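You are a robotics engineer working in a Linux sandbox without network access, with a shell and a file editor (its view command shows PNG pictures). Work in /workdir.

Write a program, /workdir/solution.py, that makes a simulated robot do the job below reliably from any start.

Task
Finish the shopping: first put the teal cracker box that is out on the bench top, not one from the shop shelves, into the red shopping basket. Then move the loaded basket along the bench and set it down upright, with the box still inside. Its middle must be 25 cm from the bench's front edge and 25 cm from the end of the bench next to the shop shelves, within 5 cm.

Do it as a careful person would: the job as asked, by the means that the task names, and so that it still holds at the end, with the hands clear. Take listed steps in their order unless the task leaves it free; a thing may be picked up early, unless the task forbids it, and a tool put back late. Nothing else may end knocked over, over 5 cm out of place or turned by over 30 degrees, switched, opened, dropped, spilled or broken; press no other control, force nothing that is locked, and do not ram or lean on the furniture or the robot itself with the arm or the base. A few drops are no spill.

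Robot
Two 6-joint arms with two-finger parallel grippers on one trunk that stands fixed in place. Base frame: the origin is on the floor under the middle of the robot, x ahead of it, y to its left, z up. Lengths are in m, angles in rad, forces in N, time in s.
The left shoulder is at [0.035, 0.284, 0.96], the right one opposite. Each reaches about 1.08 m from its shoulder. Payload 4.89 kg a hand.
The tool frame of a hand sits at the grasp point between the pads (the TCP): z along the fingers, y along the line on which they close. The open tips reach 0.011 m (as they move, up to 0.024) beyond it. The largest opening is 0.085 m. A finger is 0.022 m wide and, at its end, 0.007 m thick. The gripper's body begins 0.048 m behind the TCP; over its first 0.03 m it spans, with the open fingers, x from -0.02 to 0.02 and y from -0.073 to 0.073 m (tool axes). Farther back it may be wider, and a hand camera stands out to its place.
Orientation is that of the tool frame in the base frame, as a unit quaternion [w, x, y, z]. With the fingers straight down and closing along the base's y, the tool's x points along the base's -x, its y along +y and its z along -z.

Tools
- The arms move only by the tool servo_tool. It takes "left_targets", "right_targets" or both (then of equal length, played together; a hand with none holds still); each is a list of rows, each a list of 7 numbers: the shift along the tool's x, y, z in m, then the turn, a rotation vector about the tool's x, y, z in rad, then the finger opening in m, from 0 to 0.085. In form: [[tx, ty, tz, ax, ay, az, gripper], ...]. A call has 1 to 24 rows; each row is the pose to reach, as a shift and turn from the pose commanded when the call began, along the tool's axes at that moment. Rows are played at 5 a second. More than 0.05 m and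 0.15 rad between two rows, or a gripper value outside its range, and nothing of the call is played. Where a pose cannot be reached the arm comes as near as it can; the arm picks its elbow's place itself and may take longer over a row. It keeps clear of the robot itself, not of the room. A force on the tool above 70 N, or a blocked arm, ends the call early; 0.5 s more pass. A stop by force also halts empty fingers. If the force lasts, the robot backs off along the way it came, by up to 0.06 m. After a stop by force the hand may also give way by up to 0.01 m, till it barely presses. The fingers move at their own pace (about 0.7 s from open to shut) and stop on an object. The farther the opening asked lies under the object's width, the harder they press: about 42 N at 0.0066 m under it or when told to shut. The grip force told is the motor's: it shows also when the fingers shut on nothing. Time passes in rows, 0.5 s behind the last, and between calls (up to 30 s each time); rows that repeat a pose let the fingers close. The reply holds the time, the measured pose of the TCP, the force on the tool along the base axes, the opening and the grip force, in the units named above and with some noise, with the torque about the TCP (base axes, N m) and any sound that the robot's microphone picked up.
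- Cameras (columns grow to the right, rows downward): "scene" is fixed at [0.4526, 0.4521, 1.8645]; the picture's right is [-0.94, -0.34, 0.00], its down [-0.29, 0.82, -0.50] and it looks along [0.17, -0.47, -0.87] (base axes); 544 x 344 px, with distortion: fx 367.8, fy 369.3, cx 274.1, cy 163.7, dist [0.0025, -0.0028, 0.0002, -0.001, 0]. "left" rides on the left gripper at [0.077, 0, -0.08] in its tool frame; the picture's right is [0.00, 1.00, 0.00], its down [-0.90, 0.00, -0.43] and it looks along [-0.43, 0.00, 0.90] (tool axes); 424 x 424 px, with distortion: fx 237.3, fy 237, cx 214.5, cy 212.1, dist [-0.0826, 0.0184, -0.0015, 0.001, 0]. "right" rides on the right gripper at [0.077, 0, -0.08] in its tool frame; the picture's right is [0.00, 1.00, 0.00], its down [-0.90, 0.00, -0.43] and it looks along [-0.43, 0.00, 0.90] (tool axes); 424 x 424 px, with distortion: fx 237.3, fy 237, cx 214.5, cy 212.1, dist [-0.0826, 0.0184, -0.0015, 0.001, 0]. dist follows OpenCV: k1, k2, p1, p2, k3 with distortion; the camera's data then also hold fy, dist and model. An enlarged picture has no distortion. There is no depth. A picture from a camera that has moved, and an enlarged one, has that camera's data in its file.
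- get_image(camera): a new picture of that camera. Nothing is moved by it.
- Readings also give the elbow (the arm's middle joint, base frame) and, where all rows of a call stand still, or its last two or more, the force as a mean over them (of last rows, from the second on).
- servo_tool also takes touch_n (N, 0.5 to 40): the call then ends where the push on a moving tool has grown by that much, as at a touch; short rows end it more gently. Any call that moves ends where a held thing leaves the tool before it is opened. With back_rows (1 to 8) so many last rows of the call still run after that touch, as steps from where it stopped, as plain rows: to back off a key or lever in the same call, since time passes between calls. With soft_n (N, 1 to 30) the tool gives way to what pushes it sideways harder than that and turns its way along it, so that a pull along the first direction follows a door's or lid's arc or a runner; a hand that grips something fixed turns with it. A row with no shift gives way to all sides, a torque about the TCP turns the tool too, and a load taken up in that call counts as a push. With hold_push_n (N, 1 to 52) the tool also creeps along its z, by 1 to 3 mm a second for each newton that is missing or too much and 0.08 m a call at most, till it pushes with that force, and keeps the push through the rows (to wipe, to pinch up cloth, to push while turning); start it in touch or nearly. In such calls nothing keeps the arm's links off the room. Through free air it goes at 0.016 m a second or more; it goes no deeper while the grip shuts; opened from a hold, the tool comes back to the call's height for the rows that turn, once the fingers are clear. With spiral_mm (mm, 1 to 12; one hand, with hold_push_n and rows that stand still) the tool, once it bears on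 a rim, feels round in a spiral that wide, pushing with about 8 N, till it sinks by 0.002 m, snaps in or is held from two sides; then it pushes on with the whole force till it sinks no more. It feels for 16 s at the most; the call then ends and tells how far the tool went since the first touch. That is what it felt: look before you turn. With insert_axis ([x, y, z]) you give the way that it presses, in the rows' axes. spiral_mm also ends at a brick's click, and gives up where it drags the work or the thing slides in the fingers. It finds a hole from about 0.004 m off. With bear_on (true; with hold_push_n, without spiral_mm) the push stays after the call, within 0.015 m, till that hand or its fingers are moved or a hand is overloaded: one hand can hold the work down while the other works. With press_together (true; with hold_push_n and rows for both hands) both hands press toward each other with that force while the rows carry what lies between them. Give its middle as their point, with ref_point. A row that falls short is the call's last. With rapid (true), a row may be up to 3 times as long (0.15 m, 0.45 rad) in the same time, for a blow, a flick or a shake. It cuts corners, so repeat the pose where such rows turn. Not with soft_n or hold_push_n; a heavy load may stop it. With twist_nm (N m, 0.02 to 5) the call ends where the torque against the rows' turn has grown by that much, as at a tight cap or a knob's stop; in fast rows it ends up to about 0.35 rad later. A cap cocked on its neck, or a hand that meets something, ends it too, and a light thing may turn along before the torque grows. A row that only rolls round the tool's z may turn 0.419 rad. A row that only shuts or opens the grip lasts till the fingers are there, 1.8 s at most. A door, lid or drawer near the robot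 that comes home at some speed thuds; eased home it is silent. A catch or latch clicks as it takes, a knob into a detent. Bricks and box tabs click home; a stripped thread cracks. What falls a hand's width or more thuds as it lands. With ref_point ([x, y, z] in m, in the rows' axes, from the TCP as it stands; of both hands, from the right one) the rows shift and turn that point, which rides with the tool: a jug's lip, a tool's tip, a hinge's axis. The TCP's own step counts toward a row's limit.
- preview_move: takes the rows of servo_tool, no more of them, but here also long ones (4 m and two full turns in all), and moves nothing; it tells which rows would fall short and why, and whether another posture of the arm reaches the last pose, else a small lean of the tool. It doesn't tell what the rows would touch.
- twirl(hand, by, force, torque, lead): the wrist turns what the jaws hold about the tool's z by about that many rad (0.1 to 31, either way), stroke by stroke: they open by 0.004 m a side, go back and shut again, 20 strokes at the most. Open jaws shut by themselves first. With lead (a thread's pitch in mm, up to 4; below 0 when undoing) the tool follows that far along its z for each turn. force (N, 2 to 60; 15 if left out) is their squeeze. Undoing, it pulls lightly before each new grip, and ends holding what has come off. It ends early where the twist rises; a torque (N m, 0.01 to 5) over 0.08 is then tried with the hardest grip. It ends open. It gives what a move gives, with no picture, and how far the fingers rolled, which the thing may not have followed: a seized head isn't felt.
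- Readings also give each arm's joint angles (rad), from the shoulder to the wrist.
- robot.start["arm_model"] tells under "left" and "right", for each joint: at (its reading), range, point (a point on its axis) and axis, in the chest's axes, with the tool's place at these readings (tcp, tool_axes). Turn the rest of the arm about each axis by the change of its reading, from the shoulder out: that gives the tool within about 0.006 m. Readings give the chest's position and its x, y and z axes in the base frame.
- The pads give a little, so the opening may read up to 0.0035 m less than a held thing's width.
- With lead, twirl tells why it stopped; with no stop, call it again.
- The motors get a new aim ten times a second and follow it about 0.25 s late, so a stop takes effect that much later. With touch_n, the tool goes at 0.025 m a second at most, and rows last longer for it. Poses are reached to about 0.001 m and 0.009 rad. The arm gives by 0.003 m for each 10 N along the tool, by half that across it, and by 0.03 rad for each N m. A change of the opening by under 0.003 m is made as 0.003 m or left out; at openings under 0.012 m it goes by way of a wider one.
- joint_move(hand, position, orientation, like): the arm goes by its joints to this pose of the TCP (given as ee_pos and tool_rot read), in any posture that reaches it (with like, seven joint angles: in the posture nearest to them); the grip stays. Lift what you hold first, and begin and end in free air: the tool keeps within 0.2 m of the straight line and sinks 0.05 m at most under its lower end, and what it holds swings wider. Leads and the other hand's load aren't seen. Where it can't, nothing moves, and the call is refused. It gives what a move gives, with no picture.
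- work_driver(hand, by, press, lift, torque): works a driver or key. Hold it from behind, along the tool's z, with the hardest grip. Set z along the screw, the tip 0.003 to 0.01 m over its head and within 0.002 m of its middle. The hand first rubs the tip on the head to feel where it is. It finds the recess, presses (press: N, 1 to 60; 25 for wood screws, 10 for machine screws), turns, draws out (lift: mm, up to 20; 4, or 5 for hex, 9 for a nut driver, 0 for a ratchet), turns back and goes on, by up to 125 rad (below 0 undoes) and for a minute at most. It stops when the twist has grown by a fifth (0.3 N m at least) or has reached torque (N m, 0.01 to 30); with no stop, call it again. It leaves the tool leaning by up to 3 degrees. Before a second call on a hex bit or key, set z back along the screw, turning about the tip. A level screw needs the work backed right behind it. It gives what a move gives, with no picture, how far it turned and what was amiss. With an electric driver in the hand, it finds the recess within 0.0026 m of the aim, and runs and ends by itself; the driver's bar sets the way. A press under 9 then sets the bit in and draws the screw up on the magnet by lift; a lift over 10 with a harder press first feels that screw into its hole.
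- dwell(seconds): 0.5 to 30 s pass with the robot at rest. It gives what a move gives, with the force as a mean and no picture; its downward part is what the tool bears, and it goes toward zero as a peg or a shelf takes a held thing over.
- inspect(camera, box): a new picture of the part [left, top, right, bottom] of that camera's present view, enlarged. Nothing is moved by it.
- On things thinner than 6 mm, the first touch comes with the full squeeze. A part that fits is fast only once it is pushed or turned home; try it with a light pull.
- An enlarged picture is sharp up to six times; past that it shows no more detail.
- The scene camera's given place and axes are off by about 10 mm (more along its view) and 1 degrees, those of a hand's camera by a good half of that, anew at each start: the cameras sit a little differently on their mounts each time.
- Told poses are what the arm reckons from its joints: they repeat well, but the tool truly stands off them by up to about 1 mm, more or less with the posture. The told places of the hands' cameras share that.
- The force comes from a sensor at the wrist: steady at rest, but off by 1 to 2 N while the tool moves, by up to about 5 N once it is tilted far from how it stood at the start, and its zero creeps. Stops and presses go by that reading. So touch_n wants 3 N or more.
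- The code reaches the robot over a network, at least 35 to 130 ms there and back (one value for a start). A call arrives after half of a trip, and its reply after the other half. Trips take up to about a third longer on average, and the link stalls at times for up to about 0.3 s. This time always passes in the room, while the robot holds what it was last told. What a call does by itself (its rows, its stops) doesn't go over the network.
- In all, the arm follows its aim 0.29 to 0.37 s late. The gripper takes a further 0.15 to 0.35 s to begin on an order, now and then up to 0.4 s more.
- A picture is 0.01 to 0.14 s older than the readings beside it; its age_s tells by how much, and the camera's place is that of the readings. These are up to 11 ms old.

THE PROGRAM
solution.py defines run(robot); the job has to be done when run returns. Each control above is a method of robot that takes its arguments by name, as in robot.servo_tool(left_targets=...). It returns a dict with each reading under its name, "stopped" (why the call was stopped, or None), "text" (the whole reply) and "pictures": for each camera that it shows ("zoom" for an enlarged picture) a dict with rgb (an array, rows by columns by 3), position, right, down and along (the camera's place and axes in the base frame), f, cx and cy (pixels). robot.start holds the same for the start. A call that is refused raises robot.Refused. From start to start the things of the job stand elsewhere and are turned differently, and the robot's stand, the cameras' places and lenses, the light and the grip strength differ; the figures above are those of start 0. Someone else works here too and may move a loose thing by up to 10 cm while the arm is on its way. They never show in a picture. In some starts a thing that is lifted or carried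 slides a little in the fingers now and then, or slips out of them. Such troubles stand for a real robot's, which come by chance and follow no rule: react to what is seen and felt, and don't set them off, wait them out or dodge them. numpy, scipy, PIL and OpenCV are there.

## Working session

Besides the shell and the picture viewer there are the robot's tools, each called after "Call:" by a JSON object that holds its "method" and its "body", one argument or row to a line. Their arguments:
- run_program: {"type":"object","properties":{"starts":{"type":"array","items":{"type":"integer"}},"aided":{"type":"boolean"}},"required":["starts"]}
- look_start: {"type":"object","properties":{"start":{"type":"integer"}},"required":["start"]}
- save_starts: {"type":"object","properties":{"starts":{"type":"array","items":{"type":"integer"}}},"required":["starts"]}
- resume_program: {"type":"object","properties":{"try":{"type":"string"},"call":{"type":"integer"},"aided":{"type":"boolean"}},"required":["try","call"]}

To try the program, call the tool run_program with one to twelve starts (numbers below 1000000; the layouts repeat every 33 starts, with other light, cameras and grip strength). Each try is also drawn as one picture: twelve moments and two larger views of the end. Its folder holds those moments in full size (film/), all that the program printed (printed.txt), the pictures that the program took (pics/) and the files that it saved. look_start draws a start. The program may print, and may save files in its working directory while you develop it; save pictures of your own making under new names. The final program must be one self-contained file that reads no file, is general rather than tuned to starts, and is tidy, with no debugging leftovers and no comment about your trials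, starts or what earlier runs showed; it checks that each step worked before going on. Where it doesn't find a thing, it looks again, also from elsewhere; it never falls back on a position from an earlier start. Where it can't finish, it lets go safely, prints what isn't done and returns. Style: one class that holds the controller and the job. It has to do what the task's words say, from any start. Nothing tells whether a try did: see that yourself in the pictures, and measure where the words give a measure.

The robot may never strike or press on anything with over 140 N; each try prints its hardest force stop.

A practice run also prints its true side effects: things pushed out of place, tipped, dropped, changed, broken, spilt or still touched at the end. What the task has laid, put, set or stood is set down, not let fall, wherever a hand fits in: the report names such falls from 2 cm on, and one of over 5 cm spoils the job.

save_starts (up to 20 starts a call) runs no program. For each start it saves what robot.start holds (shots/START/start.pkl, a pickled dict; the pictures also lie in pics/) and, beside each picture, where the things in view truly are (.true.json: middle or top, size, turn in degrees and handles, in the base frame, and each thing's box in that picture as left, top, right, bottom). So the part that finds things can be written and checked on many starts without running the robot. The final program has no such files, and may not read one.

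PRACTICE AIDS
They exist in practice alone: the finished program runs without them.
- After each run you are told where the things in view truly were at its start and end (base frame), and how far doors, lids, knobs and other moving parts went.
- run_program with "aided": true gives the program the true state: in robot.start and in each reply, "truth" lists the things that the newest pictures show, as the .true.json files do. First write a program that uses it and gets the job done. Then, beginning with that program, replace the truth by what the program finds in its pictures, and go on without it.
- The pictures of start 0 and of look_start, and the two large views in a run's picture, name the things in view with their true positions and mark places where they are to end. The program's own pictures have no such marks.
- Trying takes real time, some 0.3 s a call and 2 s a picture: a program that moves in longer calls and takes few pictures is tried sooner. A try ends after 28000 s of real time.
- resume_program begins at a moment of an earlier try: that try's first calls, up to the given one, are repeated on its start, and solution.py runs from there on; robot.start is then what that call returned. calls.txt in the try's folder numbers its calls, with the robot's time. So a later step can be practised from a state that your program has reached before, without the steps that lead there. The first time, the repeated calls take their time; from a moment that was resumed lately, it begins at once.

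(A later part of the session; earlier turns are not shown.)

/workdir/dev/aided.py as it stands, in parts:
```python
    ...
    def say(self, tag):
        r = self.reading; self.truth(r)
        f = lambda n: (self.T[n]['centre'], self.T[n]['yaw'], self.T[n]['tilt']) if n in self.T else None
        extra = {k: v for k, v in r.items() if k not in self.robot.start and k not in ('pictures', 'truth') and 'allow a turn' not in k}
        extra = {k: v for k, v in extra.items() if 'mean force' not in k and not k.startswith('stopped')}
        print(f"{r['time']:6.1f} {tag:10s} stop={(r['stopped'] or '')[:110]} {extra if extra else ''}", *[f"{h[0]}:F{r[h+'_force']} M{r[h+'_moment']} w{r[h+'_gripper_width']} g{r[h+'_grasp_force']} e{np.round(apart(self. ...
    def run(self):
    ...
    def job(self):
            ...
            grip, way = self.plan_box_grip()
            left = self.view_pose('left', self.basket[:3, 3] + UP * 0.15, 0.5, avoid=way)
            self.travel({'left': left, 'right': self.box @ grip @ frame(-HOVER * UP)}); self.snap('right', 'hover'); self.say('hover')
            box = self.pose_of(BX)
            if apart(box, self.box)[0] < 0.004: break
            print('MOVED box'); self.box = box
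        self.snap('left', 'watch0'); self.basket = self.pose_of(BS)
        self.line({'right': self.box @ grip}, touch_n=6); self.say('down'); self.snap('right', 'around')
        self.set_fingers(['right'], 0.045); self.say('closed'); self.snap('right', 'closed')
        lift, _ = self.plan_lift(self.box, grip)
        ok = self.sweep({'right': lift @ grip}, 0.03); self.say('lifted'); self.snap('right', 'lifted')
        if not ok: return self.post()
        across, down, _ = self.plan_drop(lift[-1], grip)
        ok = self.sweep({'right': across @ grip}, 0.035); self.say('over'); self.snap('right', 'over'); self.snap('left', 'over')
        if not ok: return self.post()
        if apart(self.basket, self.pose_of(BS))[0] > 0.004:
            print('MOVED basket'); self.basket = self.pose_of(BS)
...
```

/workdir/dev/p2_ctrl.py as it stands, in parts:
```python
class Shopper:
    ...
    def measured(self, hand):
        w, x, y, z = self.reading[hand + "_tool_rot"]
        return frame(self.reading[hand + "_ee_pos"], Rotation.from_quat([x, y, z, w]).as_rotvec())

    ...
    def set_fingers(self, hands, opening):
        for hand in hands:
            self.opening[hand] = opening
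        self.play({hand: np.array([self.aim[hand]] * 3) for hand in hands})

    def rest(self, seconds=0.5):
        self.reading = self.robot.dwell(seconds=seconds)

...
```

```bash
cd /workdir; cat shape.py; cat mont.py runmont.py tab.py; nproc; free -g; python3 -c "import cv2,scipy,numpy,sys;print(cv2.__version__,scipy.__version__,numpy.__version__,sys.version)"
```

```text
import pickle,numpy as np,cv2,itertools
from scipy.spatial.transform import Rotation
from scipy.optimize import minimize
from scipy.ndimage import map_coordinates
from mont import mont
from tab import truth
def und(p):
    K=np.array([[p['f'],0,p['cx']],[0,p['fy'],p['cy']],[0,0,1]]); return cv2.undistort(p['rgb'],K,np.array(p['dist']))
def proj(p,X,pos=None):
    Y=(X-(p['position'] if pos is None else pos))@np.column_stack([p['right'],p['down'],p['along']])
    return Y[...,:2]/Y[...,2:]*[p['f'],p['fy']]+[p['cx'],p['cy']]
RC=np.column_stack([[0,1,0],[-.9024,0,-.4309],[-.4309,0,.9024]]);PC=np.array([.0768,0,-.0803])
def calib(ps,w=0.0853):
    p=ps[0]
    im=np.max([und(q).max(2) for q in ps],0).astype(np.float32)
    im=np.log(cv2.GaussianBlur(im,(0,0),0.8)+15); im=np.minimum(im,np.log(140))
    A=[];B=[]
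    for s in(1,-1):
        y0=s*w/2;y1=s*(w/2+.007)
        segs=[([.011,y0,.011],[.011,y1,.011],4),([.011,y0,.011],[-.011,y0,.011],8),([-.011,y0,.011],[-.011,y0,-.02],12),([.011,y1,.011],[.011,y1,.002],3)]
        for a,b,n in segs:
            for t in (np.arange(n)+.5)/n:
                A.append(np.array(a)*(1-t)+np.array(b)*t);B.append(np.array(b)-a)
    A=np.array(A);B=np.array(B)
    pr=lambda X,d:(lambda Y:Y[...,:2]/Y[...,2:]*[p['f'],p['fy']]+[p['cx'],p['cy']])((X-PC-d[...,None,:])@RC)
    z=np.zeros(3);u=pr(A,z);t=pr(A+.01*B,z)-u;n=np.stack([t[:,1],-t[:,0]],1);n/=np.linalg.norm(n,axis=1)[:,None]
    cen=pr(np.column_stack([0*A[:,0],np.sign(A[:,1])*(w/2+.0035),0*A[:,0]-.003]),z)
    n*=np.sign(((u-cen)*n).sum(1))[:,None]
    def score(D,g):
        u=pr(A,D);f=lambda v:map_coordinates(im,[v[...,1],v[...,0]],order=1,mode='nearest')
        return (f(u+g*n)-f(u-g*n)).mean(-1)
    best=np.zeros(3)
    for span,k,g in((.024,25,3.5),(.003,13,1.5),(.0006,7,1.2)):
        r=np.linspace(-span,span,k);D=best+np.array(list(itertools.product(r,r,r)));sc=score(D,g);best=D[sc.argmax()]
    return best,sc.max()
if __name__=='__main__':
    out=[]
    for s in range(40):
        d=pickle.load(open(f'shots/{s}/start.pkl','rb'))
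        o=[calib([d['pictures'][h]]) for h in('left','right')]
        if s<12: print(s,[(np.round(a*1000,1),round(b,2)) for a,b in o])
        out.append([a for a,b in o])
    out=np.array(out);print(out.mean((0,1)),out.std((0,1)),abs(out).max((0,1)));np.save('cal.npy',out)
import sys,pickle,numpy as np,cv2
def mont(ims,cols,out,labels=None):
    h=max(i.shape[0] for i in ims);w=max(i.shape[1] for i in ims)
    rows=(len(ims)+cols-1)//cols
    M=np.zeros((rows*h,cols*w,3),np.uint8)
    for n,i in enumerate(ims):
        i=np.ascontiguousarray(i).copy()
        if labels: cv2.putText(i,str(labels[n]),(4,18),0,0.6,(255,255,0),2)
        M[n//cols*h:n//cols*h+i.shape[0],n%cols*w:n%cols*w+i.shape[1]]=i
    cv2.imwrite(out,M[...,::-1])
if __name__=='__main__':
    cam=sys.argv[1];a,b=int(sys.argv[2]),int(sys.argv[3]);cols=int(sys.argv[4])
    mont([pickle.load(open(f'shots/{s}/start.pkl','rb'))['pictures'][cam]['rgb'] for s in range(a,b)],cols,f'view/{cam}_{a}.png',list(range(a,b)))
import sys,glob,cv2,numpy as np
from mont import mont
d=sys.argv[1]; cols=int(sys.argv[2]); pat=sys.argv[3:] 
fs=sorted(glob.glob(d+'/pics/*.png'))
fs=[f for f in fs if (not pat and not f.split('/')[-1].startswith('000')) or any(p in f.split('/')[-1] for p in pat)]
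mont([cv2.imread(f)[...,::-1] for f in fs],cols,'view/m.png',[f.split('/')[-1][:-4] for f in fs]); print(len(fs))
import json,pickle,glob,numpy as np
def truth(s):
    T={}
    for c in ('left','right','scene'):
        for t in json.load(open(f'shots/{s}/pics/000_{c}.true.json'))['things']: T[t['name']]=t
    return T
if __name__=='__main__':
  for s in range(40):
    T=truth(s)
    b=[t for n,t in T.items() if 'box' in n]; k=T['shopping basket']; be=T.get('bench top',{})
    print(s,[(x['centre'],x['size'],x['yaw']) for x in b],'|',k['centre'],k['size'],k['yaw'],'|',be.get('top'),be.get('size'),be.get('yaw'),'|',[T[n]['now'] for n in T if 'handle' in n], [n for n in T if not any(w in n for w in('basket','bench','butter'))])
  print()
  for s in range(40):
    d=pickle.load(open(f'shots/{s}/start.pkl','rb'))
    p=d['pictures']['scene']
    print(s,d['left_ee_pos'],d['right_ee_pos'],p['position'],p['f'],p['rgb'].shape,d['pictures']['left']['f'],d['pictures']['left']['rgb'].shape)
2
               total        used        free      shared  buff/cache   available
Mem:               3           0           3           0           0           3
Swap:              0           0           0
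4.12.0 1.16.1 2.3.5 3.13.15 (main, Aug  5 2026, 12:25:43) [GCC 15.3.0]
```

```bash
cd /workdir; for s in 5 6 9 10; do echo == $s; cut -c1-330 runs/008_start$s/say.txt | tail -n 7; cat runs/008_start$s/calls.txt | tail -12 | cut -c1-200; done
```

```text
== 5
  16.1 hover      stop=  r:F[1.5, -0.5, -0.4] M[0.04, 0.08, -0.03] w0.0851 g0.0 e[0.    0.004] box ([0.596, -0.414, 0.966], 2.0, 0) bas ([0.853, 0.04, 0.975], -96.0, 0)
  20.5 down       stop=  r:F[1.4, -0.4, -0.8] M[0.03, -0.01, -0.05] w0.0851 g0.1 e[0.001 0.003] box ([0.596, -0.414, 0.966], 2.0, 0) bas ([0.853, 0.04, 0.975], -96.0, 0)
  23.0 closed     stop=  r:F[-0.6, -1.8, 5.7] M[0.09, 0.15, 0.0] w0.0522 g27.9 e[0.004 0.003] box ([0.597, -0.414, 0.966], 2.0, 0) bas ([0.853, 0.04, 0.975], -96.0, 0)
  26.5 lifted     stop=  r:F[1.8, -0.4, -5.1] M[0.03, 0.05, -0.07] w0.0504 g19.6 e[0.001 0.006] box ([0.599, -0.414, 1.237], 2.0, 1) bas ([0.853, 0.04, 0.975], -96.0, 0)
  28.8 over       stop=stopped in row 8 (right hand): the held thing left the tool; the commanded pose is now the measured one {'heard': 'thud'} r:F[0.8, -0.5, -0.7] M[0.08, -0.02, -0.02] w0.0441 g0.1 e[0. 0.] box ([0.819, -0.314, 0.923], 99.0, 90) bas ([0.853, 0.04, 0.975], -96.0, 0)
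  31.0 after      stop=  r:F[1.1, -1.0, -0.9] M[0.14, -0.03, 0.03] w0.0441 g0.2 e[0.    0.003] box ([0.819, -0.314, 0.923], 99.0, 90) bas ([0.853, 0.04, 0.975], -96.0, 0)
  31.0 after      stop=  r:F[1.1, -1.0, -0.9] M[0.14, -0.03, 0.03] w0.0441 g0.2 e[0.    0.003] box ([0.819, -0.314, 0.923], 99.0, 90) bas ([0.853, 0.04, 0.975], -96.0, 0)
12 20.5 s servo_tool
13 20.5 s get_image
14 23.0 s servo_tool
15 23.1 s get_image
16 26.5 s servo_tool
17 26.6 s get_image
18 28.8 s servo_tool
19 28.9 s get_image
20 29.0 s get_image
21 31.0 s dwell
22 31.1 s get_image
23 31.2 s get_image
== 6
   2.8 survey     stop=  r:F[0.2, -0.1, 0.0] M[0.03, 0.03, 0.0] w0.0853 g0.1 e[0.    0.002] box ([0.567, -0.287, 0.966], 91.0, 0) bas ([0.627, -0.017, 0.975], 4.0, 0)
  11.4 hover      stop=  r:F[-0.8, 0.8, 0.8] M[-0.14, -0.1, -0.06] w0.0853 g0.0 e[0.001 0.004] box ([0.567, -0.287, 0.966], 91.0, 0) bas ([0.627, -0.017, 0.975], 4.0, 0)
  15.9 down       stop=  r:F[-0.7, 0.4, 0.5] M[-0.08, -0.09, -0.04] w0.0853 g0.0 e[0.    0.008] box ([0.567, -0.287, 0.966], 91.0, 0) bas ([0.627, -0.017, 0.975], 4.0, 0)
  17.8 closed     stop=  r:F[-1.4, -0.1, 5.5] M[-0.15, -0.08, -0.07] w0.0603 g19.5 e[0.002 0.007] box ([0.567, -0.287, 0.966], 91.0, 0) bas ([0.627, -0.017, 0.975], 4.0, 0)
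  20.0 lifted     stop=stopped in row 8 (right hand): the held thing left the tool; the commanded pose is now the measured one  r:F[-0.6, 0.5, -0.1] M[-0.06, -0.09, -0.07] w0.0452 g0.0 e[0. 0.] box ([0.567, -0.289, 0.966], 91.0, 0) bas ([0.627, -0.017, 0.975], 4.0, 0)
  22.1 after      stop=  r:F[-0.6, 0.7, 0.6] M[-0.13, -0.09, -0.05] w0.0452 g0.0 e[0.    0.002] box ([0.567, -0.289, 0.966], 91.0, 0) bas ([0.627, -0.017, 0.975], 4.0, 0)
  22.1 after      stop=  r:F[-0.6, 0.7, 0.6] M[-0.13, -0.09, -0.05] w0.0452 g0.0 e[0.    0.002] box ([0.567, -0.289, 0.966], 91.0, 0) bas ([0.627, -0.017, 0.975], 4.0, 0)
8 11.4 s servo_tool
9 11.4 s get_image
10 11.5 s get_image
11 15.9 s servo_tool
12 15.9 s get_image
13 17.8 s servo_tool
14 17.9 s get_image
15 20.0 s servo_tool
16 20.1 s get_image
17 22.1 s dwell
18 22.2 s get_image
19 22.2 s get_image
== 9
   2.9 survey     stop=  r:F[0.0, -0.1, -0.4] M[0.03, 0.03, -0.01] w0.0853 g0.2 e[0.001 0.002] box ([0.648, -0.283, 0.966], 10.0, 0) bas ([0.724, 0.203, 0.975], -105.0, 0)
  14.8 hover      stop=  r:F[0.6, -1.1, 0.2] M[0.15, 0.09, 0.08] w0.0853 g0.0 e[0.001 0.002] box ([0.648, -0.283, 0.966], 10.0, 0) bas ([0.724, 0.203, 0.975], -105.0, 0)
  19.3 down       stop=  r:F[0.3, -1.8, -0.6] M[0.24, 0.0, 0.13] w0.0853 g0.1 e[0.001 0.002] box ([0.648, -0.283, 0.966], 10.0, 0) bas ([0.724, 0.203, 0.975], -105.0, 0)
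  21.9 closed     stop=  r:F[0.7, -1.9, 9.0] M[0.25, 0.22, 0.11] w0.0508 g30.4 e[0.004 0.002] box ([0.649, -0.283, 0.966], 10.0, 0) bas ([0.724, 0.203, 0.975], -105.0, 0)
  24.1 lifted     stop=stopped in row 7 (right hand): the held thing left the tool; the commanded pose is now the measured one  r:F[0.7, -1.3, -0.2] M[0.18, 0.08, 0.08] w0.0455 g0.1 e[0. 0.] box ([0.651, -0.283, 0.966], 10.0, 0) bas ([0.724, 0.203, 0.975], -105.0, 0)
  26.3 after      stop=  r:F[0.7, -1.2, -0.6] M[0.17, 0.06, 0.07] w0.0455 g0.1 e[0.    0.002] box ([0.651, -0.283, 0.966], 10.0, 0) bas ([0.724, 0.203, 0.975], -105.0, 0)
  26.3 after      stop=  r:F[0.7, -1.2, -0.6] M[0.17, 0.06, 0.07] w0.0455 g0.1 e[0.    0.002] box ([0.651, -0.283, 0.966], 10.0, 0) bas ([0.724, 0.203, 0.975], -105.0, 0)
8 14.8 s servo_tool
9 14.9 s get_image
10 15.0 s get_image
11 19.3 s servo_tool
12 19.4 s get_image
13 21.9 s servo_tool
14 22.3 s get_image
15 24.1 s servo_tool
16 24.2 s get_image
17 26.3 s dwell
18 26.5 s get_image
19 26.6 s get_image
== 10
   2.5 survey     stop=  r:F[-0.5, 0.6, -0.6] M[-0.11, -0.06, 0.01] w0.0853 g0.0 e[0.001 0.005] box ([0.585, -0.338, 0.966], 99.0, 0) bas ([0.667, 0.05, 0.975], 90.0, 0)
  11.5 hover      stop=  r:F[-2.4, 1.3, 0.4] M[-0.13, -0.29, -0.16] w0.0853 g0.0 e[0.001 0.004] box ([0.585, -0.338, 0.966], 99.0, 0) bas ([0.667, 0.05, 0.975], 90.0, 0)
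  16.1 down       stop=  r:F[-2.7, 1.2, -0.2] M[-0.06, -0.32, -0.19] w0.0853 g0.0 e[0.001 0.004] box ([0.585, -0.338, 0.966], 99.0, 0) bas ([0.667, 0.05, 0.975], 90.0, 0)
  18.2 closed     stop=  r:F[-1.2, -0.8, 8.6] M[-0.21, -0.28, -0.14] w0.0544 g34.2 e[0.003 0.006] box ([0.585, -0.338, 0.966], 99.0, 0) bas ([0.667, 0.05, 0.975], 90.0, 0)
  21.7 lifted     stop=stopped in row 14 (right hand): the held thing left the tool; the commanded pose is now the measured one {'heard': 'thud'} r:F[-2.7, 1.0, -0.8] M[0.01, -0.3, -0.21] w0.0451 g0.1 e[0. 0.] box ([0.58, -0.335, 0.967], 99.0, 1) bas ([0.667, 0.05, 0.975], 90.0, 0)
  23.9 after      stop=  r:F[-2.2, 1.5, -1.0] M[-0.02, -0.24, -0.16] w0.0451 g0.0 e[0.    0.004] box ([0.582, -0.335, 0.966], 99.0, 0) bas ([0.667, 0.05, 0.975], 90.0, 0)
  23.9 after      stop=  r:F[-2.2, 1.5, -1.0] M[-0.02, -0.24, -0.16] w0.0451 g0.0 e[0.    0.004] box ([0.582, -0.335, 0.966], 99.0, 0) bas ([0.667, 0.05, 0.975], 90.0, 0)
8 11.5 s servo_tool
9 11.7 s get_image
10 11.8 s get_image
11 16.1 s servo_tool
12 16.2 s get_image
13 18.2 s servo_tool
14 18.3 s get_image
15 21.7 s servo_tool
16 21.8 s get_image
17 23.9 s dwell
18 24.1 s get_image
19 24.2 s get_image
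```

```bash
cd /workdir; python3 - <<'E'
s=open('dev/aided.py').read()
s=s.replace("self.set_fingers(['right'], 0.045); self.say('closed')","self.set_fingers(['right'], 0.0); self.say('closed0'); self.rest(); self.say('closed')")
s=s.replace("'box', f('butter cracker box')","'rel', (np.linalg.inv(self.measured('right'))@[*self.T['butter cracker box']['centre'],1])[:3].round(3) if 'butter cracker box' in self.T else None, 'box', f('butter cracker box')")
open('dev/aided.py','w').write(s)
E
cat dev/p0_head.py dev/p2_ctrl.py dev/aided.py > solution.py
```

```text
(no output)
```

Call:
{"method": "run_program", "body": {
  "starts": [5,6,9,10,13,14,15,16,17,18,19,20],
  "aided": true
}}

```text
start 5: the program ran to its end; ended at 90 s after 45 calls; force stops 0; side effects: none; picture: runs/009_start5/film.png
truly, at the start (base frame, m): butter cracker box middle [0.596, -0.414, 0.966], turned 2.0 degrees; shopping basket middle [0.853, 0.04, 0.975], turned -96.0 degrees; bench top top [0.911, -0.275, 0.86], turned -90.0 degrees
truly, at the end (base frame, m): butter cracker box middle [0.772, 0.471, 0.97], turned 47.0 degrees; shopping basket middle [0.761, 0.45, 0.975], turned -95.0 degrees; bench top top [0.911, -0.275, 0.86], turned -90.0 degrees; shopping basket right handle middle [0.747, 0.288, 1.094], turned to 90.0 degrees (shut 90.0, open -12.0); shopping basket left handle middle [0.777, 0.611, 1.094], turned to 90.0 degrees (shut 90.0, open -12.0)
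truly, parts that move: flap turns from 0 (shut) to 170 (open) degrees: -0 at the start, -0 to -0 on the way, -0 at the end; shopping basket left handle turns from 90 (shut) to -12 (open) degrees: 90 at the start, 90 to 90 on the way, 90 at the end; shopping basket right handle turns from 90 (shut) to -12 (open) degrees: 90 at the start, 90 to 90 on the way, 90 at the end; ink pad lid turns from 0 (shut) to 180 (open) degrees: -0 at the start, -0 to -0 on the way, -0 at the end; cash key slides from 0 (shut) to 3 (open) mm: -0 at the start, -0 to -0 on the way, -0 at the end; cash drawer slides from 0 (shut) to 270 (open) mm: 0 at the start, 0 to 0 on the way, 0 at the end; total key slides from 0 (shut) to 3 (open) mm: -0 at the start, -0 to -0 on the way, -0 at the end; no sale key slides from 0 (shut) to 3 (open) mm: -0 at the start, -0 to -0 on the way, -0 at the end
goal error [[ 0.251 -0.25   0.   ]]

start 6: the program ran to its end; ended at 23 s after 20 calls; force stops 0; side effects: butter is still touched; picture: runs/009_start6/film.png
truly, at the start (base frame, m): butter cracker box middle [0.567, -0.287, 0.966], turned 91.0 degrees; shopping basket middle [0.627, -0.017, 0.975], turned 4.0 degrees; bench top top [0.861, -0.325, 0.86], turned -90.0 degrees; shopping basket left handle middle [0.466, -0.028, 1.094], turned to 90.0 degrees (shut 90.0, open -12.0)
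truly, at the end (base frame, m): butter cracker box middle [0.567, -0.286, 1.002], turned 91.0 degrees; shopping basket middle [0.627, -0.017, 0.975], turned 4.0 degrees; bench top top [0.861, -0.325, 0.86], turned -90.0 degrees; shopping basket left handle middle [0.466, -0.028, 1.094], turned to 90.0 degrees (shut 90.0, open -12.0); flap middle [0.591, -0.605, 1.04], turned to -0.0 degrees (shut 0.0, open 170.0); coin middle [0.77, -0.41, 0.861], turned 60.0 degrees; cocoa cookie box middle [0.591, -0.605, 0.95], turned -90.0 degrees; shopping basket right handle middle [0.788, -0.004, 1.094], turned to 90.0 degrees (shut 90.0, open -12.0); cash drawer middle [0.617, -0.18, 0.749], slid to 0.0 (shut 0.0, open 0.27); coin middle [0.805, -0.435, 0.861], turned 110.0 degrees; coin middle [0.84, -0.41, 0.861], turned 160.0 degrees; ink pad lid middle [0.783, -0.525, 0.876], turned to -0.0 degrees (shut 0.0, open 180.0); ink pad middle [0.784, -0.525, 0.865], turned -90.0 degrees; five dollar bill middle [0.875, -0.15, 0.86], its own corners [[0.837, -0.075, 0.86], [0.847, -0.23, 0.86], [0.913, -0.226, 0.86], [0.902, -0.07, 0.861]], 100% lying open; void key middle [0.945, -0.294, 0.915], slid to -0.0 (shut 0.0, open 0.003); clear key middle [0.945, -0.332, 0.915], slid to -0.0 (shut 0.0, open 0.003)
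truly, parts that move: shopping basket left handle turns from 90 (shut) to -12 (open) degrees: 90 at the start, 90 to 90 on the way, 90 at the end; flap turns from 0 (shut) to 170 (open) degrees: -0 at the start, -0 to -0 on the way, -0 at the end; shopping basket right handle turns from 90 (shut) to -12 (open) degrees: 90 at the start, 90 to 90 on the way, 90 at the end; ink pad lid turns from 0 (shut) to 180 (open) degrees: -0 at the start, -0 to -0 on the way, -0 at the end; cash drawer slides from 0 (shut) to 270 (open) mm: 0 at the start, 0 to 0 on the way, 0 at the end; clear key slides from 0 (shut) to 3 (open) mm: -0 at the start, -0 to -0 on the way, -0 at the end; void key slides from 0 (shut) to 3 (open) mm: -0 at the start, -0 to -0 on the way, -0 at the end; no sale key slides from 0 (shut) to 3 (open) mm: -0 at the start, -0 to -0 on the way, -0 at the end
SLIP stopped in row 4 (right hand): the held thing left the tool; the commanded pose is now the measured one

start 9: the program ran to its end; ended at 88 s after 44 calls; force stops 0; side effects: butter broken; picture: runs/009_start9/film.png
truly, at the start (base frame, m): butter cracker box middle [0.648, -0.283, 0.966], turned 10.0 degrees; shopping basket middle [0.724, 0.203, 0.975], turned -105.0 degrees; bench top top [0.911, -0.275, 0.86], turned -90.0 degrees; shopping basket right handle middle [0.683, 0.046, 1.094], turned to 90.0 degrees (shut 90.0, open -12.0)
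truly, at the end (base frame, m): butter cracker box middle [0.758, 0.443, 0.97], turned 84.0 degrees; shopping basket middle [0.759, 0.451, 0.975], turned -90.0 degrees; bench top top [0.911, -0.275, 0.86], turned -90.0 degrees; shopping basket left handle middle [0.762, 0.613, 1.094], turned to 90.0 degrees (shut 90.0, open -12.0); shopping basket right handle middle [0.759, 0.289, 1.094], turned to 90.0 degrees (shut 90.0, open -12.0)
truly, parts that move: shopping basket right handle turns from 90 (shut) to -12 (open) degrees: 90 at the start, 90 to 90 on the way, 90 at the end; shopping basket left handle turns from 90 (shut) to -12 (open) degrees: 90 at the start, 90 to 90 on the way, 90 at the end; flap turns from 0 (shut) to 170 (open) degrees: -0 at the start, -0 to -0 on the way, -0 at the end; ink pad lid turns from 0 (shut) to 180 (open) degrees: -0 at the start, -0 to -0 on the way, -0 at the end; cash drawer slides from 0 (shut) to 270 (open) mm: 0 at the start, 0 to 0 on the way, 0 at the end; clear key slides from 0 (shut) to 3 (open) mm: -0 at the start, -0 to -0 on the way, -0 at the end; no sale key slides from 0 (shut) to 3 (open) mm: -0 at the start, -0 to -0 on the way, -0 at the end; void key slides from 0 (shut) to 3 (open) mm: -0 at the start, -0 to -0 on the way, -0 at the end
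goal error [[ 0.249 -0.249  0.   ]]

start 10: the program ran to its end; ended at 25 s after 20 calls; force stops 0; side effects: none; picture: runs/009_start10/film.png
truly, at the start (base frame, m): butter cracker box middle [0.585, -0.338, 0.966], turned 99.0 degrees; shopping basket middle [0.667, 0.05, 0.975], turned 90.0 degrees; bench top top [0.911, -0.275, 0.86], turned -90.0 degrees; shopping basket left handle middle [0.667, -0.112, 1.094], turned to 90.0 degrees (shut 90.0, open -12.0); shopping basket right handle middle [0.665, 0.212, 1.094], turned to 90.0 degrees (shut 90.0, open -12.0)
truly, at the end (base frame, m): butter cracker box middle [0.729, -0.304, 0.887], turned 102.0 degrees; shopping basket middle [0.667, 0.05, 0.975], turned 90.0 degrees; bench top top [0.911, -0.275, 0.86], turned -90.0 degrees; shopping basket left handle middle [0.667, -0.112, 1.094], turned to 90.0 degrees (shut 90.0, open -12.0); shopping basket right handle middle [0.665, 0.212, 1.094], turned to 90.0 degrees (shut 90.0, open -12.0); cocoa cookie box middle [0.641, -0.555, 0.95], turned -90.0 degrees
truly, parts that move: shopping basket left handle turns from 90 (shut) to -12 (open) degrees: 90 at the start, 90 to 90 on the way, 90 at the end; shopping basket right handle turns from 90 (shut) to -12 (open) degrees: 90 at the start, 90 to 90 on the way, 90 at the end; flap turns from 0 (shut) to 170 (open) degrees: -0 at the start, -0 to -0 on the way, -0 at the end; ink pad lid turns from 0 (shut) to 180 (open) degrees: -0 at the start, -0 to -0 on the way, -0 at the end; cash drawer slides from 0 (shut) to 270 (open) mm: 0 at the start, 0 to 0 on the way, 0 at the end; no sale key slides from 0 (shut) to 3 (open) mm: -0 at the start, -0 to -0 on the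 way, -0 at the end; total key slides from 0 (shut) to 3 (open) mm: -0 at the start, -0 to -0 on the way, -0 at the end; clear key slides from 0 (shut) to 3 (open) mm: -0 at the start, -0 to -0 on the way, -0 at the end
SLIP stopped in row 10 (right hand): the held thing left the tool; the commanded pose is now the measured one

start 13: the program ran to its end; ended at 89 s after 45 calls; force stops 0; side effects: none; picture: runs/009_start13/film.png
truly, at the start (base frame, m): butter cracker box middle [0.647, -0.444, 0.966], turned -21.0 degrees; shopping basket middle [0.709, 0.152, 0.975], turned -11.0 degrees; bench top top [0.911, -0.325, 0.86], turned -90.0 degrees; shopping basket left handle middle [0.55, 0.183, 1.094], turned to 90.0 degrees (shut 90.0, open -12.0)
truly, at the end (base frame, m): butter cracker box middle [0.76, 0.399, 0.97], turned -97.0 degrees; shopping basket middle [0.76, 0.399, 0.975], turned 4.0 degrees; bench top top [0.911, -0.325, 0.86], turned -90.0 degrees; shopping basket left handle middle [0.599, 0.39, 1.094], turned to 90.0 degrees (shut 90.0, open -12.0); shopping basket right handle middle [0.922, 0.41, 1.094], turned to 90.0 degrees (shut 90.0, open -12.0)
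truly, parts that move: shopping basket left handle turns from 90 (shut) to -12 (open) degrees: 90 at the start, 90 to 90 on the way, 90 at the end; flap turns from 0 (shut) to 170 (open) degrees: -0 at the start, -0 to -0 on the way, -0 at the end; ink pad lid turns from 0 (shut) to 180 (open) degrees: -0 at the start, -0 to -0 on the way, -0 at the end; cash key slides from 0 (shut) to 3 (open) mm: -0 at the start, -0 to -0 on the way, -0 at the end; total key slides from 0 (shut) to 3 (open) mm: -0 at the start, -0 to -0 on the way, -0 at the end; no sale key slides from 0 (shut) to 3 (open) mm: -0 at the start, -0 to -0 on the way, -0 at the end; clear key slides from 0 (shut) to 3 (open) mm: -0 at the start, -0 to -0 on the way, -0 at the end; void key slides from 0 (shut) to 3 (open) mm: -0 at the start, -0 to -0 on the way, -0 at the end
goal error [[ 0.25  -0.251  0.   ]]

start 14: the program ran to its end; ended at 97 s after 46 calls; force stops 0; side effects: butter broken; picture: runs/009_start14/film.png
truly, at the start (base frame, m): butter cracker box middle [0.525, -0.38, 0.966], turned 44.0 degrees; shopping basket middle [0.731, 0.132, 0.975], turned 179.0 degrees; bench top top [0.861, -0.325, 0.86], turned -90.0 degrees; shopping basket right handle middle [0.569, 0.133, 1.094], turned to 90.0 degrees (shut 90.0, open -12.0)
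truly, at the end (base frame, m): butter cracker box middle [0.711, 0.405, 0.97], turned 59.0 degrees; shopping basket middle [0.71, 0.402, 0.975], turned 179.0 degrees; bench top top [0.861, -0.325, 0.86], turned -90.0 degrees; shopping basket right handle middle [0.548, 0.404, 1.094], turned to 90.0 degrees (shut 90.0, open -12.0); shopping basket left handle middle [0.872, 0.398, 1.094], turned to 90.0 degrees (shut 90.0, open -12.0)
truly, parts that move: shopping basket right handle turns from 90 (shut) to -12 (open) degrees: 90 at the start, 90 to 90 on the way, 90 at the end; flap turns from 0 (shut) to 170 (open) degrees: -0 at the start, -0 to -0 on the way, -0 at the end; ink pad lid turns from 0 (shut) to 180 (open) degrees: -0 at the start, -0 to -0 on the way, -0 at the end; shopping basket left handle turns from 90 (shut) to -12 (open) degrees: 90 at the start, 90 to 90 on the way, 90 at the end; cash drawer slides from 0 (shut) to 270 (open) mm: 0 at the start, 0 to 0 on the way, 0 at the end; no sale key slides from 0 (shut) to 3 (open) mm: -0 at the start, -0 to -0 on the way, -0 at the end; total key slides from 0 (shut) to 3 (open) mm: -0 at the start, -0 to -0 on the way, -0 at the end; clear key slides from 0 (shut) to 3 (open) mm: -0 at the start, -0 to -0 on the way, -0 at the end
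goal error [[ 0.25  -0.248  0.   ]]

start 15: the program ran to its end; ended at 84 s after 44 calls; force stops 0; side effects: none; picture: runs/009_start15/film.png
truly, at the start (base frame, m): butter cracker box middle [0.692, -0.234, 0.966], turned -54.0 degrees; shopping basket middle [0.706, 0.121, 0.975], turned -179.0 degrees; shopping basket right handle middle [0.544, 0.118, 1.094], turned to 90.0 degrees (shut 90.0, open -12.0)
truly, at the end (base frame, m): butter cracker box middle [0.715, 0.405, 0.97], turned -9.0 degrees; shopping basket middle [0.712, 0.405, 0.975], turned -179.0 degrees; bench top top [0.861, -0.325, 0.86], turned -90.0 degrees; shopping basket right handle middle [0.55, 0.401, 1.094], turned to 90.0 degrees (shut 90.0, open -12.0); shopping basket left handle middle [0.874, 0.407, 1.094], turned to 90.0 degrees (shut 90.0, open -12.0)
truly, parts that move: shopping basket right handle turns from 90 (shut) to -12 (open) degrees: 90 at the start, 90 to 90 on the way, 90 at the end; flap turns from 0 (shut) to 170 (open) degrees: -0 at the start, -0 to -0 on the way, -0 at the end; void key slides from 0 (shut) to 3 (open) mm: -0 at the start, -0 to -0 on the way, -0 at the end; clear key slides from 0 (shut) to 3 (open) mm: -0 at the start, -0 to -0 on the way, -0 at the end; no sale key slides from 0 (shut) to 3 (open) mm: -0 at the start, -0 to -0 on the way, -0 at the end; 0 key slides from 0 (shut) to 3 (open) mm: -0 at the start, -0 to -0 on the way, -0 at the end; total key slides from 0 (shut) to 3 (open) mm: -0 at the start, -0 to -0 on the way, -0 at the end; shopping basket left handle turns from 90 (shut) to -12 (open) degrees: 90 at the start, 90 to 90 on the way, 90 at the end
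goal error [[ 0.252 -0.245  0.   ]]

start 16: the program ran to its end; ended at 85 s after 44 calls; force stops 0; side effects: none; picture: runs/009_start16/film.png
truly, at the start (base frame, m): butter cracker box middle [0.656, -0.529, 0.966], turned 162.0 degrees; shopping basket middle [0.748, -0.087, 0.975], turned -177.0 degrees; bench top top [0.861, -0.375, 0.86], turned -90.0 degrees; shopping basket right handle middle [0.586, -0.097, 1.095], turned to 90.0 degrees (shut 90.0, open -12.0)
truly, at the end (base frame, m): butter cracker box middle [0.71, 0.352, 0.97], turned -153.0 degrees; shopping basket middle [0.711, 0.351, 0.975], turned -147.0 degrees; bench top top [0.861, -0.375, 0.86], turned -90.0 degrees; shopping basket right handle middle [0.576, 0.262, 1.094], turned to 90.0 degrees (shut 90.0, open -12.0); shopping basket left handle middle [0.847, 0.438, 1.094], turned to 90.0 degrees (shut 90.0, open -12.0)
truly, parts that move: shopping basket right handle turns from 90 (shut) to -12 (open) degrees: 90 at the start, 90 to 90 on the way, 90 at the end; flap turns from 0 (shut) to 170 (open) degrees: -0 at the start, -0 to -0 on the way, -0 at the end; ink pad lid turns from 0 (shut) to 180 (open) degrees: -0 at the start, -0 to -0 on the way, -0 at the end; cash key slides from 0 (shut) to 3 (open) mm: -0 at the start, -0 to -0 on the way, -0 at the end; total key slides from 0 (shut) to 3 (open) mm: -0 at the start, -0 to -0 on the way, -0 at the end; no sale key slides from 0 (shut) to 3 (open) mm: -0 at the start, -0 to -0 on the way, -0 at the end; clear key slides from 0 (shut) to 3 (open) mm: -0 at the start, -0 to -0 on the way, -0 at the end; void key slides from 0 (shut) to 3 (open) mm: -0 at the start, -0 to -0 on the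 way, -0 at the end
goal error [[ 0.251 -0.249  0.   ]]

start 17: the program crashed; ended at 3 s after 3 calls; force stops 0; side effects: none; picture: runs/009_start17/film.png
truly, at the start (base frame, m): butter cracker box middle [0.728, -0.278, 0.966], turned 49.0 degrees; shopping basket middle [0.63, 0.075, 0.975], turned 175.0 degrees; shopping basket right handle middle [0.469, 0.088, 1.094], turned to 90.0 degrees (shut 90.0, open -12.0)
truly, at the end (base frame, m): butter cracker box middle [0.728, -0.278, 0.966], turned 49.0 degrees; shopping basket middle [0.63, 0.075, 0.975], turned 175.0 degrees; shopping basket right handle middle [0.469, 0.088, 1.094], turned to 90.0 degrees (shut 90.0, open -12.0); flap middle [0.591, -0.605, 1.04], turned to -0.0 degrees (shut 0.0, open 170.0); shopping basket left handle middle [0.791, 0.06, 1.094], turned to 90.0 degrees (shut 90.0, open -12.0)
truly, parts that move: shopping basket right handle turns from 90 (shut) to -12 (open) degrees: 90 at the start, 90 to 90 on the way, 90 at the end; flap turns from 0 (shut) to 170 (open) degrees: -0 at the start, -0 to -0 on the way, -0 at the end; shopping basket left handle turns from 90 (shut) to -12 (open) degrees: 90 at the start, 90 to 90 on the way, 90 at the end
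Traceback (most recent call last):
  File "solution.py", line 559, in run
    Shopper(robot).run()
    ~~~~~~~~~~~~~~~~~~^^
  File "solution.py", line 496, in run
    try: self.job()
         ~~~~~~~~^^
  File "solution.py", line 503, in job
    b = self.T['bench top']['top']; self.corner = level(b[0] - .401, b[1] + .975, .86, 0.)
        ~~~~~~^^^^^^^^^^^^^
KeyError: 'bench top'

start 18: the program ran to its end; ended at 88 s after 44 calls; force stops 0; side effects: none; picture: runs/009_start18/film.png
truly, at the start (base frame, m): butter cracker box middle [0.642, -0.421, 0.966], turned 81.0 degrees; shopping basket middle [0.689, 0.17, 0.975], turned 96.0 degrees; bench top top [0.911, -0.325, 0.86], turned -90.0 degrees; shopping basket right handle middle [0.67, 0.331, 1.094], turned to 90.0 degrees (shut 90.0, open -12.0); shopping basket left handle middle [0.705, 0.009, 1.094], turned to 90.0 degrees (shut 90.0, open -12.0)
truly, at the end (base frame, m): butter cracker box middle [0.761, 0.404, 0.97], turned 66.0 degrees; shopping basket middle [0.76, 0.401, 0.975], turned 96.0 degrees; bench top top [0.911, -0.325, 0.86], turned -90.0 degrees; shopping basket right handle middle [0.741, 0.562, 1.094], turned to 90.0 degrees (shut 90.0, open -12.0); shopping basket left handle middle [0.777, 0.24, 1.094], turned to 90.0 degrees (shut 90.0, open -12.0)
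truly, parts that move: shopping basket right handle turns from 90 (shut) to -12 (open) degrees: 90 at the start, 90 to 90 on the way, 90 at the end; shopping basket left handle turns from 90 (shut) to -12 (open) degrees: 90 at the start, 90 to 90 on the way, 90 at the end; flap turns from 0 (shut) to 170 (open) degrees: -0 at the start, -0 to -0 on the way, -0 at the end; ink pad lid turns from 0 (shut) to 180 (open) degrees: -0 at the start, -0 to -0 on the way, -0 at the end; cash key slides from 0 (shut) to 3 (open) mm: -0 at the start, -0 to -0 on the way, -0 at the end; total key slides from 0 (shut) to 3 (open) mm: -0 at the start, -0 to -0 on the way, -0 at the end; no sale key slides from 0 (shut) to 3 (open) mm: -0 at the start, -0 to -0 on the way, -0 at the end; cash drawer slides from 0 (shut) to 270 (open) mm: 0 at the start, 0 to 0 on the way, 0 at the end
goal error [[ 0.25  -0.249  0.   ]]

start 19: the program ran to its end; ended at 27 s after 20 calls; force stops 0; side effects: butter is still touched; picture: runs/009_start19/film.png
truly, at the start (base frame, m): butter cracker box middle [0.663, -0.406, 0.966], turned -167.0 degrees; shopping basket middle [0.775, -0.112, 0.975], turned -165.0 degrees; bench top top [0.911, -0.375, 0.86], turned -90.0 degrees; shopping basket right handle middle [0.619, -0.154, 1.094], turned to 90.0 degrees (shut 90.0, open -12.0)
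truly, at the end (base frame, m): butter cracker box middle [0.663, -0.406, 1.01], turned -167.0 degrees; shopping basket middle [0.775, -0.112, 0.975], turned -165.0 degrees; bench top top [0.911, -0.375, 0.86], turned -90.0 degrees; shopping basket right handle middle [0.619, -0.154, 1.094], turned to 90.0 degrees (shut 90.0, open -12.0); flap middle [0.641, -0.655, 1.04], turned to -0.0 degrees (shut 0.0, open 170.0); coin middle [0.82, -0.46, 0.861], turned 60.0 degrees; cocoa cookie box middle [0.641, -0.655, 0.95], turned -90.0 degrees; coin middle [0.855, -0.485, 0.861], turned 110.0 degrees; ink pad lid middle [0.833, -0.575, 0.876], turned to -0.0 degrees (shut 0.0, open 180.0); coin middle [0.89, -0.46, 0.861], turned 160.0 degrees; ink pad middle [0.834, -0.575, 0.865], turned -90.0 degrees; no sale key middle [0.995, -0.42, 0.915], slid to -0.0 (shut 0.0, open 0.003); clear key middle [0.995, -0.382, 0.915], slid to -0.0 (shut 0.0, open 0.003); total key middle [0.995, -0.458, 0.915], slid to -0.0 (shut 0.0, open 0.003); shopping basket left handle middle [0.932, -0.073, 1.095], turned to 90.0 degrees (shut 90.0, open -12.0); cash key middle [0.995, -0.496, 0.915], slid to -0.0 (shut 0.0, open 0.003)
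truly, parts that move: shopping basket right handle turns from 90 (shut) to -12 (open) degrees: 90 at the start, 90 to 90 on the way, 90 at the end; flap turns from 0 (shut) to 170 (open) degrees: -0 at the start, -0 to -0 on the way, -0 at the end; ink pad lid turns from 0 (shut) to 180 (open) degrees: -0 at the start, -0 to -0 on the way, -0 at the end; shopping basket left handle turns from 90 (shut) to -12 (open) degrees: 90 at the start, 90 to 90 on the way, 90 at the end; cash drawer slides from 0 (shut) to 270 (open) mm: 0 at the start, 0 to 0 on the way, 0 at the end; no sale key slides from 0 (shut) to 3 (open) mm: -0 at the start, -0 to -0 on the way, -0 at the end; clear key slides from 0 (shut) to 3 (open) mm: -0 at the start, -0 to -0 on the way, -0 at the end; total key slides from 0 (shut) to 3 (open) mm: -0 at the start, -0 to -0 on the way, -0 at the end
SLIP stopped in row 5 (right hand): the held thing left the tool; the commanded pose is now the measured one

start 20: the program ran to its end; ended at 25 s after 20 calls; force stops 0; side effects: none; picture: runs/009_start20/film.png
truly, at the start (base frame, m): butter cracker box middle [0.547, -0.453, 0.966], turned -89.0 degrees; shopping basket middle [0.701, 0.084, 0.975], turned -163.0 degrees; bench top top [0.861, -0.325, 0.86], turned -90.0 degrees; shopping basket right handle middle [0.547, 0.035, 1.094], turned to 90.0 degrees (shut 90.0, open -12.0)
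truly, at the end (base frame, m): butter cracker box middle [0.697, -0.429, 0.898], turned -83.0 degrees; shopping basket middle [0.701, 0.084, 0.975], turned -163.0 degrees; bench top top [0.861, -0.325, 0.86], turned -90.0 degrees; flap middle [0.591, -0.605, 1.04], turned to -0.0 degrees (shut 0.0, open 170.0); cocoa cookie box middle [0.591, -0.605, 0.95], turned -90.0 degrees; shopping basket right handle middle [0.547, 0.035, 1.094], turned to 90.0 degrees (shut 90.0, open -12.0); shopping basket left handle middle [0.856, 0.131, 1.094], turned to 90.0 degrees (shut 90.0, open -12.0); ink pad lid middle [0.784, -0.525, 0.876], turned to -0.0 degrees (shut 0.0, open 180.0); ink pad middle [0.784, -0.525, 0.865], turned -90.0 degrees; coin middle [0.84, -0.41, 0.861], turned 160.0 degrees
truly, parts that move: shopping basket right handle turns from 90 (shut) to -12 (open) degrees: 90 at the start, 90 to 90 on the way, 90 at the end; flap turns from 0 (shut) to 170 (open) degrees: -0 at the start, -0 to -0 on the way, -0 at the end; shopping basket left handle turns from 90 (shut) to -12 (open) degrees: 90 at the start, 90 to 90 on the way, 90 at the end; ink pad lid turns from 0 (shut) to 180 (open) degrees: -0 at the start, -0 to -0 on the way, -0 at the end; cash drawer slides from 0 (shut) to 270 (open) mm: 0 at the start, 0 to 0 on the way, 0 at the end; cash key slides from 0 (shut) to 3 (open) mm: -0 at the start, -0 to -0 on the way, -0 at the end; total key slides from 0 (shut) to 3 (open) mm: -0 at the start, -0 to -0 on the way, -0 at the end
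SLIP stopped in row 8 (right hand): the held thing left the tool; the commanded pose is now the measured one
```

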